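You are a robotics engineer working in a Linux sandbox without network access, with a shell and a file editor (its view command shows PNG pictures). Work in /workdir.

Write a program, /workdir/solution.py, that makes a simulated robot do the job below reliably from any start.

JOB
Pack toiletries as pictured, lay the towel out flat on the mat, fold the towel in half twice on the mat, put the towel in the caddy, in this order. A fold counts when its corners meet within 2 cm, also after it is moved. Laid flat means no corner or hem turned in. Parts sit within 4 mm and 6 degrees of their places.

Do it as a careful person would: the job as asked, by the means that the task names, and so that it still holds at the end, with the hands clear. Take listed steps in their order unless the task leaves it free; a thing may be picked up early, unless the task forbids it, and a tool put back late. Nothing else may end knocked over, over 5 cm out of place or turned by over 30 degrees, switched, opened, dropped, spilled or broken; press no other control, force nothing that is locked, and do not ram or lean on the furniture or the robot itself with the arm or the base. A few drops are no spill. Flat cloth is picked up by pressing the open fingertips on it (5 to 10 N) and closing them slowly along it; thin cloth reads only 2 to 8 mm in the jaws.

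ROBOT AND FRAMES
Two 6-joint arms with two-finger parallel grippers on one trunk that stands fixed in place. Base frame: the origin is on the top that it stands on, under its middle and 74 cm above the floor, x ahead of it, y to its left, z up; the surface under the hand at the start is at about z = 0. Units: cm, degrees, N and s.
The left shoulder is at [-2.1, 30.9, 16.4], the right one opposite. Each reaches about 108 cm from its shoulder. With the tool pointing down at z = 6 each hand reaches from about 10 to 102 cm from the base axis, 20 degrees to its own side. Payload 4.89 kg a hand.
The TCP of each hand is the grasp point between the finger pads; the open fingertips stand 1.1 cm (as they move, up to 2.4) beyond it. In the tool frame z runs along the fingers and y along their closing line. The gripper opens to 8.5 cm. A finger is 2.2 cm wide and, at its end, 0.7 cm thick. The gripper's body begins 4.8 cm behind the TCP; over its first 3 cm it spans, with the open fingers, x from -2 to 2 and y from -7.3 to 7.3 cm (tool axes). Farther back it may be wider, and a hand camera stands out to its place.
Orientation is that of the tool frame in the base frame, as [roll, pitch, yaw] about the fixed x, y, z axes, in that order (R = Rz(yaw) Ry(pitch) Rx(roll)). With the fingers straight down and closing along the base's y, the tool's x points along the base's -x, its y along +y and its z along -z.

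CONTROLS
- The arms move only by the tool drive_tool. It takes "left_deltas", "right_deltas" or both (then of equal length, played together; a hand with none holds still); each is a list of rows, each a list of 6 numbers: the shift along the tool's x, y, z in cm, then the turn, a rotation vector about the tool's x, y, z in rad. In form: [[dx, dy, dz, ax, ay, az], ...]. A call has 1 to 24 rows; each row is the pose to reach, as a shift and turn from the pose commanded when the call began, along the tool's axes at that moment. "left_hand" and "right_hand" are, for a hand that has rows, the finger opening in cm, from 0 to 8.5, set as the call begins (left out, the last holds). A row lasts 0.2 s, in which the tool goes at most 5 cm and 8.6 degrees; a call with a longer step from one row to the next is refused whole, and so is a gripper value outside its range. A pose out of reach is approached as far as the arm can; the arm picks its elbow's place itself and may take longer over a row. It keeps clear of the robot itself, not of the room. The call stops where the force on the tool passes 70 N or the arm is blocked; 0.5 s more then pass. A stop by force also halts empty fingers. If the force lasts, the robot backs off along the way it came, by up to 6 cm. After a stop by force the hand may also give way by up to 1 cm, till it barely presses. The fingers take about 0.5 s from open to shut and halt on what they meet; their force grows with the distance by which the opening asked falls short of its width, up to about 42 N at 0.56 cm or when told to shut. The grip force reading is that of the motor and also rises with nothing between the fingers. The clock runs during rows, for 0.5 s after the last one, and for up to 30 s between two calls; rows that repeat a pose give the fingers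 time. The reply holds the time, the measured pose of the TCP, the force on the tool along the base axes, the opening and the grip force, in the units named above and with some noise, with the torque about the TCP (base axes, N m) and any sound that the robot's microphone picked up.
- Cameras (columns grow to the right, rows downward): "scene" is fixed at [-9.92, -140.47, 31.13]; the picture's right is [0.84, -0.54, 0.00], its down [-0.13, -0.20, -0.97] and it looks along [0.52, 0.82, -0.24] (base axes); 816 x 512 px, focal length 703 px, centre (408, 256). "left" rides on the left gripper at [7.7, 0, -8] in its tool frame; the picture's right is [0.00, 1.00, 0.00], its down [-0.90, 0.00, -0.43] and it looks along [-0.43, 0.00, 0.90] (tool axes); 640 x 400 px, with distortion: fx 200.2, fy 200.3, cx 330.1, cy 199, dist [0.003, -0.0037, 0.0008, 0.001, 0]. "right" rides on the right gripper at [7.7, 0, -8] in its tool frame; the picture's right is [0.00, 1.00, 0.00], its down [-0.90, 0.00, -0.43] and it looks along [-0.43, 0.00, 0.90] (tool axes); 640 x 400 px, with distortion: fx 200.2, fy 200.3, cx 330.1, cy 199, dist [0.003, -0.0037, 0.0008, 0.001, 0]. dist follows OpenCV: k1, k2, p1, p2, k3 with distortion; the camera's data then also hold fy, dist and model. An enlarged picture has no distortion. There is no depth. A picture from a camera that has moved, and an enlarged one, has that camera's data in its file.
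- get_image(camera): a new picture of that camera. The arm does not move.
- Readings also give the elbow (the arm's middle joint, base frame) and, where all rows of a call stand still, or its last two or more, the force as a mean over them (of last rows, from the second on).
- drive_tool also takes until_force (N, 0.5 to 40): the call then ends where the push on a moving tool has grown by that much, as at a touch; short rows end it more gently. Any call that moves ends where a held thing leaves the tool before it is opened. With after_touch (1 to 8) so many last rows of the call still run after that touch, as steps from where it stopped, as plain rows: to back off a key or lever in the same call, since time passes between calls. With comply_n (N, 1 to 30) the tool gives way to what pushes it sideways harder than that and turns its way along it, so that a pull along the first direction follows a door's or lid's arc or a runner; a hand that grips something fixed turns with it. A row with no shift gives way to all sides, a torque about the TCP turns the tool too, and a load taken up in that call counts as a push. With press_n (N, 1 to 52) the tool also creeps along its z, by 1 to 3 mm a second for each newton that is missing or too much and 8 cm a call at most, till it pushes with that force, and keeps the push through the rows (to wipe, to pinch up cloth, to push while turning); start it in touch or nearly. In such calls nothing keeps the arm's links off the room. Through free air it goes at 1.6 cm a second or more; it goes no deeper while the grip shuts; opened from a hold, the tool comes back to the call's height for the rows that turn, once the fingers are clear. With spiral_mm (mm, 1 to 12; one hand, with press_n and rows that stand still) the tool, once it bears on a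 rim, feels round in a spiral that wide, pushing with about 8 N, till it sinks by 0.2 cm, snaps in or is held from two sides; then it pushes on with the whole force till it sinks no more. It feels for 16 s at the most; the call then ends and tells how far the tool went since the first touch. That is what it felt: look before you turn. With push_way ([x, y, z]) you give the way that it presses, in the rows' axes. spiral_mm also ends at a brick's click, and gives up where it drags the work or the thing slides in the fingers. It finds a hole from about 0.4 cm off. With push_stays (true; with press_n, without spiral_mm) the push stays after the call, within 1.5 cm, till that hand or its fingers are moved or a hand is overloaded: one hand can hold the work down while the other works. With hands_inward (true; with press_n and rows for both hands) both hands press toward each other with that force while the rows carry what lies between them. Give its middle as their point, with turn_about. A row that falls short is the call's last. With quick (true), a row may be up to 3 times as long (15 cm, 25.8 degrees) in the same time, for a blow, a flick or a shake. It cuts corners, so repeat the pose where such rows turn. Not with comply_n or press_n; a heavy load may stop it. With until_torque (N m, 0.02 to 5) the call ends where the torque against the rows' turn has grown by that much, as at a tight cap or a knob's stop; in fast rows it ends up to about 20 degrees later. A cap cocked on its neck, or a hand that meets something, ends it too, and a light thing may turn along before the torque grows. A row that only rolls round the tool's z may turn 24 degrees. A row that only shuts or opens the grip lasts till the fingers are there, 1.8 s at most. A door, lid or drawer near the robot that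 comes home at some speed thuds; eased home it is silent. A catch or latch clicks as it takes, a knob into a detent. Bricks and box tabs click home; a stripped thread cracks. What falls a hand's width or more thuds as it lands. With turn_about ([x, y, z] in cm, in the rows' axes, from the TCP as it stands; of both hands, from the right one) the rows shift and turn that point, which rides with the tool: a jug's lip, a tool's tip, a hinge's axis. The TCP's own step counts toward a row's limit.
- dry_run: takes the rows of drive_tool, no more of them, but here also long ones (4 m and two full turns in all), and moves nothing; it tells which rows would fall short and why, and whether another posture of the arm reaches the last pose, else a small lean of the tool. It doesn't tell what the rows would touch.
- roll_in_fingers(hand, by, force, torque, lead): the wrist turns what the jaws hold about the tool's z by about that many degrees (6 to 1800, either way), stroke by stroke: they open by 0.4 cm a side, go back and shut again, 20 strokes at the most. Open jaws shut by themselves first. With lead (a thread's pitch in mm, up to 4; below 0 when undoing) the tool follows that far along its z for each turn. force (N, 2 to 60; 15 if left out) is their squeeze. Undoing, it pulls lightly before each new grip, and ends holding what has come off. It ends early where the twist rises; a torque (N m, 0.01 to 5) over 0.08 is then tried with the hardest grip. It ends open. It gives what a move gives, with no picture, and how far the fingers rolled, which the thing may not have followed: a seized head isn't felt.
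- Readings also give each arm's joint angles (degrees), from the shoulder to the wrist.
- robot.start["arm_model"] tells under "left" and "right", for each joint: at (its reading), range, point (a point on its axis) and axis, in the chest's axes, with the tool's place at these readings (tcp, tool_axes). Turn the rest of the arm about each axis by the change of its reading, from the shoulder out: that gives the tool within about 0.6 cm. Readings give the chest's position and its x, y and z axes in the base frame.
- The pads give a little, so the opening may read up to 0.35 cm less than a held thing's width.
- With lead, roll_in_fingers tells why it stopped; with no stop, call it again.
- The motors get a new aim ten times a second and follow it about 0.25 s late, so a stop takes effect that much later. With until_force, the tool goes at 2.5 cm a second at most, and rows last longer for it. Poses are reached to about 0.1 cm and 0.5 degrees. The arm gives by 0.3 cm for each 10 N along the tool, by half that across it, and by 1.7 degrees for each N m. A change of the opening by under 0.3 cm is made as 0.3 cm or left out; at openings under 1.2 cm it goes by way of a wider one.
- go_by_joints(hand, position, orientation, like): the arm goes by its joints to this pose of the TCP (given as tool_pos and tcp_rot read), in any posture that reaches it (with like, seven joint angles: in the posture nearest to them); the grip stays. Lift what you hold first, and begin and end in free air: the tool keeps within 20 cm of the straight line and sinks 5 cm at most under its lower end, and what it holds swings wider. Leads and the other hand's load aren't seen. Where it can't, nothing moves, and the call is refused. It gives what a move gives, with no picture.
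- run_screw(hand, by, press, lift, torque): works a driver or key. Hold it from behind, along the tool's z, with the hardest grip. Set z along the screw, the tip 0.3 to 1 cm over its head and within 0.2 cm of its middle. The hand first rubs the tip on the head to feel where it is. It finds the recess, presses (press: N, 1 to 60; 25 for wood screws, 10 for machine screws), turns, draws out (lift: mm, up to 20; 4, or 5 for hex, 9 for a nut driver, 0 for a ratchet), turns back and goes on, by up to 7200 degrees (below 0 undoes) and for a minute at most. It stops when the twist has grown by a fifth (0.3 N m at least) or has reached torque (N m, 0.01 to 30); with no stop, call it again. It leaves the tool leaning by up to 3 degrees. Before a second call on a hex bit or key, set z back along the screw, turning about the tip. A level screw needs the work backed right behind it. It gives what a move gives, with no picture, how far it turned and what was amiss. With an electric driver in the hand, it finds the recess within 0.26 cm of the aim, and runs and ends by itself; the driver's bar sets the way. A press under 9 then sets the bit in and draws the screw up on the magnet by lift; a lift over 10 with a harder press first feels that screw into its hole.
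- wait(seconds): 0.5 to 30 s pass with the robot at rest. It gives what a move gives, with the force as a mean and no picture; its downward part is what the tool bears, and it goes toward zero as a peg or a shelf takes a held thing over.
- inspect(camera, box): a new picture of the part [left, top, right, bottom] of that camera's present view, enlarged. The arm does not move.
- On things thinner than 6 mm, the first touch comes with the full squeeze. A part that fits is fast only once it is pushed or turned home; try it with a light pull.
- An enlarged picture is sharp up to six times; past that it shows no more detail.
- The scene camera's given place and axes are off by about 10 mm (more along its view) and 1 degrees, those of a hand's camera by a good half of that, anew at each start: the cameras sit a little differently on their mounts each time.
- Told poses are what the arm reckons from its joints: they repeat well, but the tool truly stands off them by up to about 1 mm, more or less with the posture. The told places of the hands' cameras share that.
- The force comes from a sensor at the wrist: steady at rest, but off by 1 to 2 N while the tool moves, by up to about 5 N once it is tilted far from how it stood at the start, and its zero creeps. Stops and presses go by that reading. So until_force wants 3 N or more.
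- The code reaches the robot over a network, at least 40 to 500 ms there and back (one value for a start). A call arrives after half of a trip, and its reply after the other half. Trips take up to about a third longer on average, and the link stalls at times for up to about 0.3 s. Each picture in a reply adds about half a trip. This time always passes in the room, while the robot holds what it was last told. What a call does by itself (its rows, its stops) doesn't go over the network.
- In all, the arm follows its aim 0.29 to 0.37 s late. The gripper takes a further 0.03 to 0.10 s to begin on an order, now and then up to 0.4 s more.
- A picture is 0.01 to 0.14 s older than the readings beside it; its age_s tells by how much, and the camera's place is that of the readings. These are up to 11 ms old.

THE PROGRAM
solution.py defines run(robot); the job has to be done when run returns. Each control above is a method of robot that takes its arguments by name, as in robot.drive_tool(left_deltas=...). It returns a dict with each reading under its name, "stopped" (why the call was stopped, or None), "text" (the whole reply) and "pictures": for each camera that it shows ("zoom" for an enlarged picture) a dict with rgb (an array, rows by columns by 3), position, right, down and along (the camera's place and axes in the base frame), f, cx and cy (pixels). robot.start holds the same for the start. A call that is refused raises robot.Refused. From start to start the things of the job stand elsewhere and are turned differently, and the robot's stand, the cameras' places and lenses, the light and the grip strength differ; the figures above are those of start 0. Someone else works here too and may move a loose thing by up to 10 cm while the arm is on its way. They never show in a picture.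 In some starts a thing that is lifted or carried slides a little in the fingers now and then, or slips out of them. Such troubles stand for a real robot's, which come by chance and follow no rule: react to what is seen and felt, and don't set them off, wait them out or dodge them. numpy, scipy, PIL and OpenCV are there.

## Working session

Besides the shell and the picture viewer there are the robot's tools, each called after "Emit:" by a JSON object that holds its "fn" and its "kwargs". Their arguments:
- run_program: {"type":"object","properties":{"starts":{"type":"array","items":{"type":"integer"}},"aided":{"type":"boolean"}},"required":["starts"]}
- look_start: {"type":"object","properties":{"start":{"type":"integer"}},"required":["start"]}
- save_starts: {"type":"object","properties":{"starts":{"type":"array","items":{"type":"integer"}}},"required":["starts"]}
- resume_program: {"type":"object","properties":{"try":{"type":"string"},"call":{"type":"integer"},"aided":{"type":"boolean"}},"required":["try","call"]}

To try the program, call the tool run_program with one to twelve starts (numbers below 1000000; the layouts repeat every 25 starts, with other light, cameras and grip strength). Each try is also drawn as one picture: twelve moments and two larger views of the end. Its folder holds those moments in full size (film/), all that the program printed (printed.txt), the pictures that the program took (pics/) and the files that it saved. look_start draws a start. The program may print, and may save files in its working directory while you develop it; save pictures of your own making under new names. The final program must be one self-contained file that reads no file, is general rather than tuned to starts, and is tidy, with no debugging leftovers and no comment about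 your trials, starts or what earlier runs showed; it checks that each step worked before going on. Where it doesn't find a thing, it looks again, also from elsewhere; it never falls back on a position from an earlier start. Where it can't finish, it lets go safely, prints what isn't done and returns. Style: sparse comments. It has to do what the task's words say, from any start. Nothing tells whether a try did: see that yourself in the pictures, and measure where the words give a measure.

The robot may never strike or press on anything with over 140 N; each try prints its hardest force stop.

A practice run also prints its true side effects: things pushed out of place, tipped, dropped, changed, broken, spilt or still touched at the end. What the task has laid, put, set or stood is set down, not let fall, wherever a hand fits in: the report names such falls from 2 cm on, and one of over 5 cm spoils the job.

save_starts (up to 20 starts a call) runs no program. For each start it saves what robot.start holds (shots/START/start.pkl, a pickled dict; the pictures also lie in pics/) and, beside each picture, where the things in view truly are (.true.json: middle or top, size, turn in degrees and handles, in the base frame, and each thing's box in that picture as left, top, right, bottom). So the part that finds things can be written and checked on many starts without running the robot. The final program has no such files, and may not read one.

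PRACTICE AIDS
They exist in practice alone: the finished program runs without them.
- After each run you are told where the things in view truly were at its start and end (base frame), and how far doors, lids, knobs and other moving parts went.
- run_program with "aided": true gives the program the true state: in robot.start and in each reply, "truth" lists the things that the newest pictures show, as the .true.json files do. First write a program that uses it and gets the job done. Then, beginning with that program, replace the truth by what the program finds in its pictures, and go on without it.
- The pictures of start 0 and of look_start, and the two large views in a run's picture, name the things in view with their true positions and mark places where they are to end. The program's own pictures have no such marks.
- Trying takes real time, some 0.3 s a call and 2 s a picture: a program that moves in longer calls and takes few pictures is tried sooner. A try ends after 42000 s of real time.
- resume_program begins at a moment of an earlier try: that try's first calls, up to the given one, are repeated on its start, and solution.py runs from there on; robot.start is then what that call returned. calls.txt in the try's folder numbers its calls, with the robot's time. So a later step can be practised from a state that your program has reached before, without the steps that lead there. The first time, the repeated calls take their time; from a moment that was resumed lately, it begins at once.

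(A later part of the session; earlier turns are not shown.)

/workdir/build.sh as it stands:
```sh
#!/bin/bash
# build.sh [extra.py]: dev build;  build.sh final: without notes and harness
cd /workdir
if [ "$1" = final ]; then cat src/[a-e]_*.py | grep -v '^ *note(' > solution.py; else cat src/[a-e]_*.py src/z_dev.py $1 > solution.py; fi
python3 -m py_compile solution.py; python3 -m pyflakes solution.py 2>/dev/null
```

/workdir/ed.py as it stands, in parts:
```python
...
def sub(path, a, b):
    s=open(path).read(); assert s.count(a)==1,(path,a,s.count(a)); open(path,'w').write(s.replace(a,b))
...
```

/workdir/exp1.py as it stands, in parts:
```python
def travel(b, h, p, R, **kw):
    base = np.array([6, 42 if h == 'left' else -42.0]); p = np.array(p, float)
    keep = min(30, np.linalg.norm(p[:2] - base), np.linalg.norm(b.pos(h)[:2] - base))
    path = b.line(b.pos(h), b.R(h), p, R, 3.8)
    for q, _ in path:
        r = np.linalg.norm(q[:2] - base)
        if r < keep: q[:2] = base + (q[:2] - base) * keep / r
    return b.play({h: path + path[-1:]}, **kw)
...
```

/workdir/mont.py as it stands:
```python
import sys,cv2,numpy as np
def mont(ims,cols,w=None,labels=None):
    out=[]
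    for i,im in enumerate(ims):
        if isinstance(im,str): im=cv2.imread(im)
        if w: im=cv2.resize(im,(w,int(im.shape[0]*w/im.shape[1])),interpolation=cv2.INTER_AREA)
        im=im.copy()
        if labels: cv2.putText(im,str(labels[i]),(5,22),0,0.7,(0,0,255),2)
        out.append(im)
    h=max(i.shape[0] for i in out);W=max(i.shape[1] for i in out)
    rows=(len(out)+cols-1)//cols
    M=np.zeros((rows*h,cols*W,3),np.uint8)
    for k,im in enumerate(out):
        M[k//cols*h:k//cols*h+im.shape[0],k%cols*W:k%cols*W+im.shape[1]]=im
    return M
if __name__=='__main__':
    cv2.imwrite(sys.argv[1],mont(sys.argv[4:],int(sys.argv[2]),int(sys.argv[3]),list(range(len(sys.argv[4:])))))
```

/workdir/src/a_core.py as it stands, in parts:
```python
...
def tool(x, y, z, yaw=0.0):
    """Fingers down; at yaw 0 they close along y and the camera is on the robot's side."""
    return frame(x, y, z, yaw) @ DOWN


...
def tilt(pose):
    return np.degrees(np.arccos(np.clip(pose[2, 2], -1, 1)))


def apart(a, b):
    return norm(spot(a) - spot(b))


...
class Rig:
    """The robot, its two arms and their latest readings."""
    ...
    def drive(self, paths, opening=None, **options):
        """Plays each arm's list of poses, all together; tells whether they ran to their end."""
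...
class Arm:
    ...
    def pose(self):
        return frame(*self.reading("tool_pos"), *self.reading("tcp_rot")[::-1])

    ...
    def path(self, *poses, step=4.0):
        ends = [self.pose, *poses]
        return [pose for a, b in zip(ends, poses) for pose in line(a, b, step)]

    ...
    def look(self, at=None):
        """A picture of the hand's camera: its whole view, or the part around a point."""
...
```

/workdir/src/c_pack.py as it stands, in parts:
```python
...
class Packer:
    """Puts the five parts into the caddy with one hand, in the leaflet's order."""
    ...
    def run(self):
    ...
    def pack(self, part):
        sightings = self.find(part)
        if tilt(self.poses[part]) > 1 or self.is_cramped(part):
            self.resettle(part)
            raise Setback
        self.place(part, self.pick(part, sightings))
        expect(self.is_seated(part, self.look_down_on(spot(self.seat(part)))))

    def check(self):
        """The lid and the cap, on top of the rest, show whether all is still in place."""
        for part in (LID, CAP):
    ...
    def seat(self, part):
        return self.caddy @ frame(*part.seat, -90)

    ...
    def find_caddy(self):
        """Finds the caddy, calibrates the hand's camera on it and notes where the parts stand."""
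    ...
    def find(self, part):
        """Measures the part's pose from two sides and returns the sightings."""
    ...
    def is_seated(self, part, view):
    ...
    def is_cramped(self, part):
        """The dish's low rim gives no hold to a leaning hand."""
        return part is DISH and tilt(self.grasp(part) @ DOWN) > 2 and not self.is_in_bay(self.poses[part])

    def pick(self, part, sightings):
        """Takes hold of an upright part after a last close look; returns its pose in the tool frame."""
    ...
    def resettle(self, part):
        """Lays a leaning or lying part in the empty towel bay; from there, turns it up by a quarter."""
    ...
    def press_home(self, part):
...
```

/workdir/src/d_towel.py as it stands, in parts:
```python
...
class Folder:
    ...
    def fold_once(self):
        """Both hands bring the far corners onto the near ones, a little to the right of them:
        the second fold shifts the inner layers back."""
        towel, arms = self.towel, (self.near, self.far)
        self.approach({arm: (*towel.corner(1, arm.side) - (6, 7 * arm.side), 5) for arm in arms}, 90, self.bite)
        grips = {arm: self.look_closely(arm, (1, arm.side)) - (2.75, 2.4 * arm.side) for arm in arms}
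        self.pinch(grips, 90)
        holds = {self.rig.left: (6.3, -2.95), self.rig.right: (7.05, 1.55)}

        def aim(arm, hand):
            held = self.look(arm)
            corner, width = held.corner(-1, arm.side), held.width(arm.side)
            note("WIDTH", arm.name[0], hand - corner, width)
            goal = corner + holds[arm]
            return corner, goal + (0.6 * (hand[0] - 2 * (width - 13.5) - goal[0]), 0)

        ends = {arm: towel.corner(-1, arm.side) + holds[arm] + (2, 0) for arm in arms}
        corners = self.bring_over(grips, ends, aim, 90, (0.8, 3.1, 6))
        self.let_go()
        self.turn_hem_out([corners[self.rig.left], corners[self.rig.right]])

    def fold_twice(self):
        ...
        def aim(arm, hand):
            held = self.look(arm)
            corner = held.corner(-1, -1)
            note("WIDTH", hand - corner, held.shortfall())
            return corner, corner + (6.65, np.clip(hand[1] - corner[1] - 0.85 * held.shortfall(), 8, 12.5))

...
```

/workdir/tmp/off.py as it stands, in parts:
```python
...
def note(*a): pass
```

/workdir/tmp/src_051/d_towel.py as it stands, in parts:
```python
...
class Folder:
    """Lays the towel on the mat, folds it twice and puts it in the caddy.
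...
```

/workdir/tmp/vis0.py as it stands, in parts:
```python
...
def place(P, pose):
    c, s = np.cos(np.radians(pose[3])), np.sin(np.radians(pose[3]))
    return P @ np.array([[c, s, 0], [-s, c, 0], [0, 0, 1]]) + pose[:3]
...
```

```bash
cd /workdir && cat see.py crop.py mkstate.py ed.py tmp/x8.py; ls tmp | head -100
```

```text
# see.py RUN_GLOB PATTERN [cols] [width]: montage of saved views -> tmp/m.jpg
import sys,glob,pickle,re,cv2
from mont import mont
fs=[f for f in sorted(glob.glob(f'runs/{sys.argv[1]}/w*.pkl')) if re.search(sys.argv[2],f.split('/')[-1])]
cv2.imwrite('tmp/m.jpg',mont([pickle.load(open(f,'rb'))['pic']['rgb'][...,::-1] for f in fs],int(sys.argv[3]) if len(sys.argv)>3 else 4,int(sys.argv[4]) if len(sys.argv)>4 else 480,[f.split('start')[1][:-4] for f in fs])); print(len(fs))
# crop.py cols name... : top-down rectified crops of saved views (RUN_startN/wNNN) around the mat -> tmp/m.jpg
import sys
exec(open('/workdir/tmp/off.py').read())
rig=Rig(Fake); ims=[]; names=[]
for a in sys.argv[2:]:
    r,s,n=a.split(':')
    for f in sorted(glob.glob(f'/workdir/runs/{r}_start{s}/w{n}*.pkl')+glob.glob(f'/workdir/runs/{r}_start{s}_*/w{n}*.pkl')):
        v=load(f,rig.left if f.endswith('l.pkl') else rig.right); c=np.array(v.T['towel']['centre'])
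        g=np.stack(np.meshgrid(np.arange(17,-17,-.1),np.arange(27,-27,-.1),[0],indexing='ij'),-1)[:,:,0]+c
        im=np.dstack([v.sample(v.rgb[...,k],g) for k in (2,1,0)]).astype(np.uint8).copy()
        ims.append(im); names.append(f.split('start')[1][:-4])
cv2.imwrite('/workdir/tmp/m.jpg',mont(ims,int(sys.argv[1]),min(540,1600//int(sys.argv[1])),names)); print(len(ims))
# mkstate.py RUN_startN:CALL .. -> tmp/state.py with resumed(robot) giving a ready Folder
import sys,glob,pickle,re,numpy as np
exec(open('/workdir/tmp/off.py').read()); S={}
for a in sys.argv[1:]:
    t,n=a.split(':'); d='runs/'+t; rig=Rig(Fake); log=open(d+'/log.txt').read()
    for arm in (rig.left,rig.right):
        for f in sorted(glob.glob(f'{d}/w*_{arm.name[0]}.pkl'))[-1:]: load(f,arm)
    num=lambda pat:[float(x) for x in (re.findall(pat,log) or ['0'])[-1].split()]
    time=float([t for k,t in re.findall(r'\n(\d+) \S+ . t=(\S+)',log) if int(k)<=int(n)][-1])
    S[time]=[[(a.mount.round(5).tolist(),None if a.cast is None else a.cast.tolist()) for a in (rig.left,rig.right)],num(r"# calibrated [^ ]+ .(.*?)]"),num(r"# left calibrated [^ ]+ .(.*?)]")]
open('tmp/state.py','w').write(f'''
def resumed(robot):
    S = {S}
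    arms, caddy, mat = S[min(S, key=lambda t: abs(t - robot.start['time_s']))]
    rig = Rig(robot)
    for arm, (m, c) in zip((rig.left, rig.right), arms): arm.mount, arm.cast = np.array(m), c and np.float32(c)
    p = Packer(rig.right); p.caddy = nearest_turn(frame(*caddy), 0)
    f = Folder(rig, p); f.mat = frame(*mat)
    f.near, f.far = (rig.left, rig.right) if f.mat[1, 3] > 2 else (rig.right, rig.left)
    f.find_mat = lambda: None
    return f
def TW(): return np.array(SPY.all['towel']['own_corners'])
''')
A,V,P,T,R=['/workdir/src/'+n+'.py' for n in ('a_core','b_vision','c_pack','d_towel','e_run')]
def sub(path, a, b):
    s=open(path).read(); assert s.count(a)==1,(path,a,s.count(a)); open(path,'w').write(s.replace(a,b))
def between(path, a, b, new):
    s=open(path).read(); i=s.index(a); j=s.index(b,i) if b else len(s); open(path,'w').write(s[:i]+new+s[j:])
def dev_run(robot):
    rig = Rig(robot)
    rig.drive({arm: arm.path(tool(*arm.pose[:2, 3], 38)) for arm in (rig.left, rig.right)})
    rig.left.travel(tool(36, 55, 40))
    p = Packer(rig.right); p.find_caddy()
    f = Folder(rig, p); f.stow = lambda: True
    try: f.run()
    except Unfinished as e: note('material UNFINISHED', e)
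a.jpg
a.txt
b.txt
cal.pkl
cal0.pkl
cal1.pkl
col.py
d_towel_old.py
e.py
f1.txt
f2.py
f3.py
go.py
ids.py
k1.py
k2.py
k3.py
kin.py
m.jpg
m.png
m1.jpg
m2.jpg
m3.jpg
mount0left.npy
mount0right.npy
mount12left.npy
mount12right.npy
mount14left.npy
mount14right.npy
mount16left.npy
mount16right.npy
mount19left.npy
mount19right.npy
mount22left.npy
mount22right.npy
mount24left.npy
mount24right.npy
mount2left.npy
mount2right.npy
mount3left.npy
mount3right.npy
mount4left.npy
mount4right.npy
mount6left.npy
mount6right.npy
mount8left.npy
mount8right.npy
off.py
r2.py
rect.py
src_051
src_059
src_084
src_090
src_094
src_099
state.py
t1.py
t10.py
t11.py
t12.py
t13.py
t14.py
t15.py
t16.py
t17.py
t18.py
t2.py
t3.py
t4.py
t5.py
t6.py
t7.py
t8.py
t9.py
vis0.py
x1.py
x10.py
x11.py
x12.py
x13.py
x14.py
x2.py
x3.py
x4.py
x5.py
x6.py
x7.py
x8.py
x9.py
xl.py
y0.py
y1.py
y1_085.py
y1_088.py
y1_land.py
```

```bash
cd /workdir && for r in 096 097 098; do echo "== $r"; python3 s2.py $r; done; cat tmp/f3.py; cat tmp/off.py
```

```text
== 096
== 097
== 098
import sys,glob,re,ast,numpy as np
for d in sorted(glob.glob('runs/%s_*'%sys.argv[1])):
    L=open(d+'/log.txt').read().split('\n'); i=max([k for k,l in enumerate(L) if 'STAGE once' in l]+[0])
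    if not i: continue
    out=[d.split('start')[1]]; who=''
    P=lambda l:np.array(ast.literal_eval(l[l.index('[['):l.index(']]')+2]))
    c0=[P(l) for l in L[:i] if l.startswith('      = towel')][-1]
    for l in L[i:]:
        if re.match(r'\d+ ',l):
            who=l.split()[1]
            if who=='let_go': break
            g=lambda k:re.search(' '+k+r'=(\[.*?\]|\S+)',l).group(1)
            if who=='touch': t=float(g('t')); p=np.array(eval(g('p')))
            if who=='pinch': out.append('%s at%s dt%.1f'%(l.split()[2],(p-c0[0]*(1,1,0)).round(1),float(g('t'))-t))
            if who in('pinch','lift','bring_over'): out.append(g('o')+'/'+g('g')[:2])
        if l.startswith('      = towel') and who=='pinch': c=P(l)-c0; out.append('d0%s d3%s'%(c[0].round(1),c[3].round(1)))
        if 'WIDTH' in l: break
    print(*out)
import pickle,glob,time,sys,os
sys.path.insert(0,'/workdir')
for f in sorted(glob.glob('/workdir/src/[a-e]_*.py')): exec(compile(open(f).read(),f,'exec'))
from mont import mont
np.set_printoptions(precision=2,suppress=True,linewidth=200)
NAMES={CADDY:'caddy',DISH:'soap dish',SOAP:'pink soap',LID:'soap dish lid',BOTTLE:'travel shampoo',CAP:'shampoo cap'}
class Fake: start={}
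def load(path,arm):
    d=pickle.load(open(path,'rb')); arm.rig.readings=d['st']
    if 'mount' in d: arm.mount=d['mount']
    key=os.path.dirname(path)
    if getattr(arm,'key',None)!=key:
        arm.key=key; f0=sorted(glob.glob(key+'/w*'+path[-6:]))[0]
        arm.cast=colour_cast(np.log(cv2.GaussianBlur(pickle.load(open(f0,'rb'))['pic']['rgb'].astype(np.float32),(0,0),.8)+6))
    v=View(arm,d['pic']); v.T={t['name']:t for t in (d['truth'] or []) if 'centre' in t}; v.d=d; return v
def tpose(T,th):
    t=T[NAMES[th]]; return frame(*t['centre'][:2],t['foot_top_z'][0],t['yaw']+(90 if th is CADDY else 0))
def err(a,b): return np.r_[spot(a)-spot(b),wrap(heading(a)-heading(b),180)]
def draw(v,*masks):
    im=v.rgb[...,::-1].astype(np.uint8).copy()
    for m,c in zip(masks,[(0,0,255),(255,255,255),(0,255,255),(255,0,255)]*5):
        cv2.drawContours(im,cv2.findContours(m.astype(np.uint8),cv2.RETR_LIST,cv2.CHAIN_APPROX_NONE)[0],-1,c,1)
    return im
def note(*a): passTraceback (most recent call last):
  File "/workdir/s2.py", line 7, in <module>
    for l in open(d+'/log.txt'):
             ~~~~^^^^^^^^^^^^^^
FileNotFoundError: [Errno 2] No such file or directory: 'runs/096_start30/log.txt'
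Traceback (most recent call last):
  File "/workdir/s2.py", line 7, in <module>
    for l in open(d+'/log.txt'):
             ~~~~^^^^^^^^^^^^^^
FileNotFoundError: [Errno 2] No such file or directory: 'runs/097_start30/log.txt'
Traceback (most recent call last):
  File "/workdir/s2.py", line 7, in <module>
    for l in open(d+'/log.txt'):
             ~~~~^^^^^^^^^^^^^^
FileNotFoundError: [Errno 2] No such file or directory: 'runs/098_start30/log.txt'
```

```bash
cd /workdir && python3 see.py '100_start*' 'w1(5[0-9]|6[0-9]|7[0-9]|8[0-2])_(aim|overview|look_cl)' 4 480
```

```text
12
```

View /workdir/tmp/m.jpg

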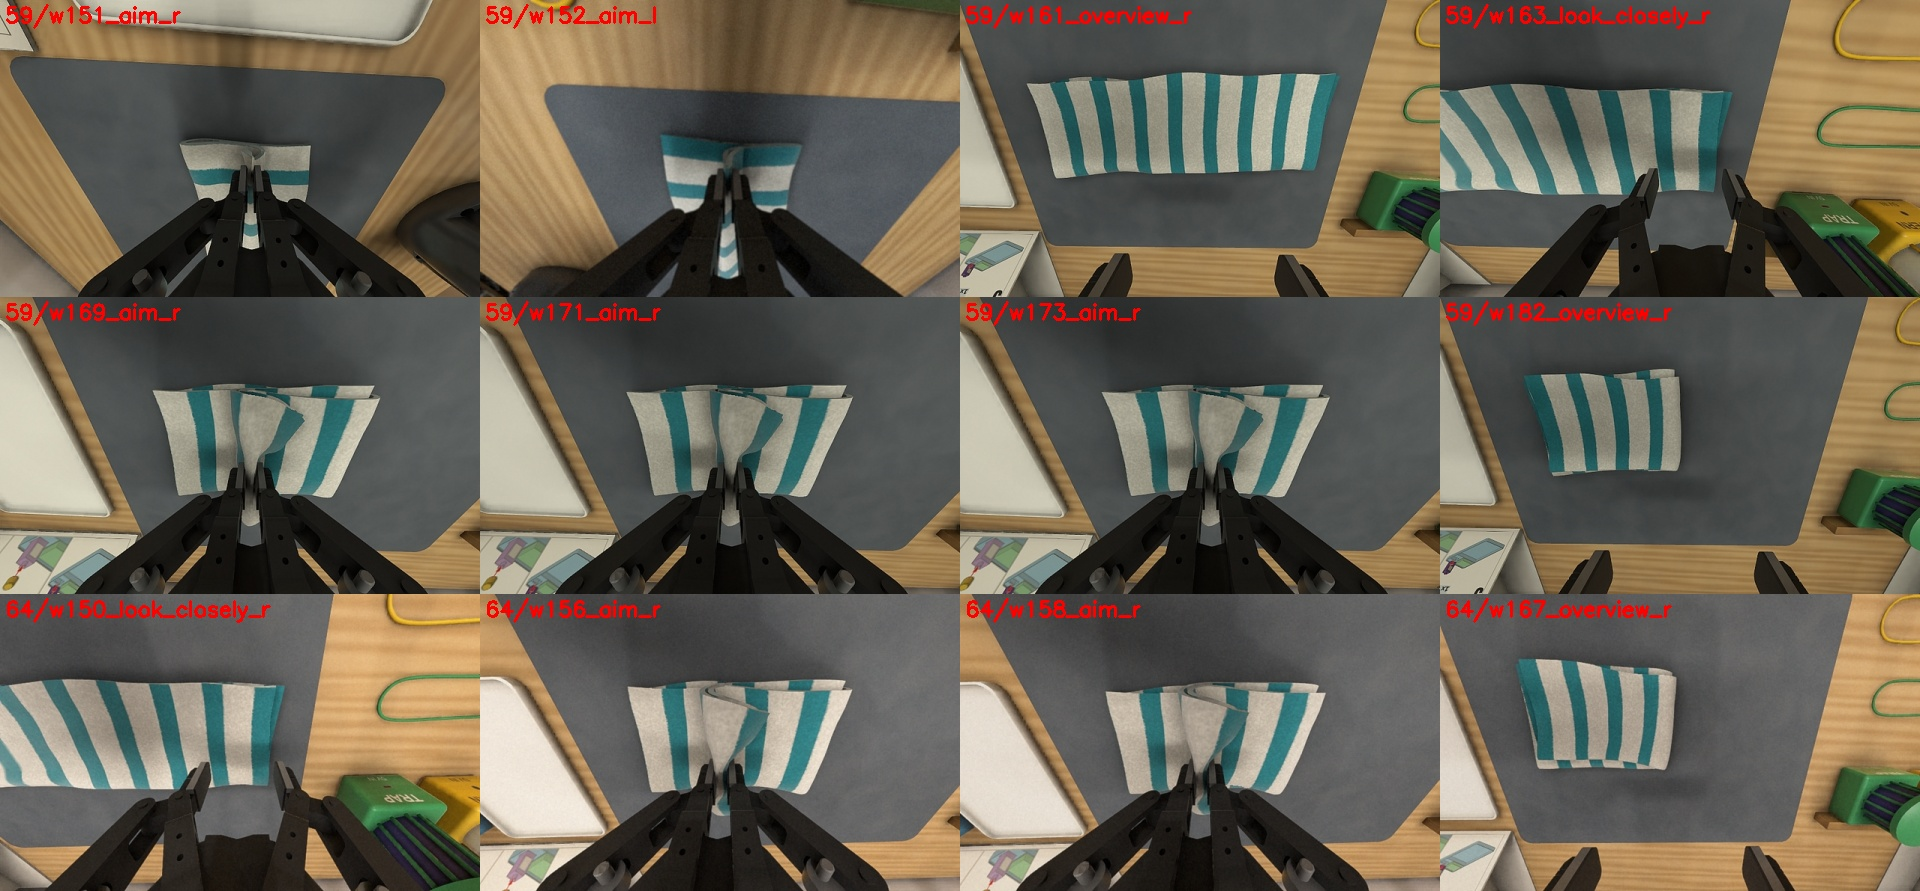

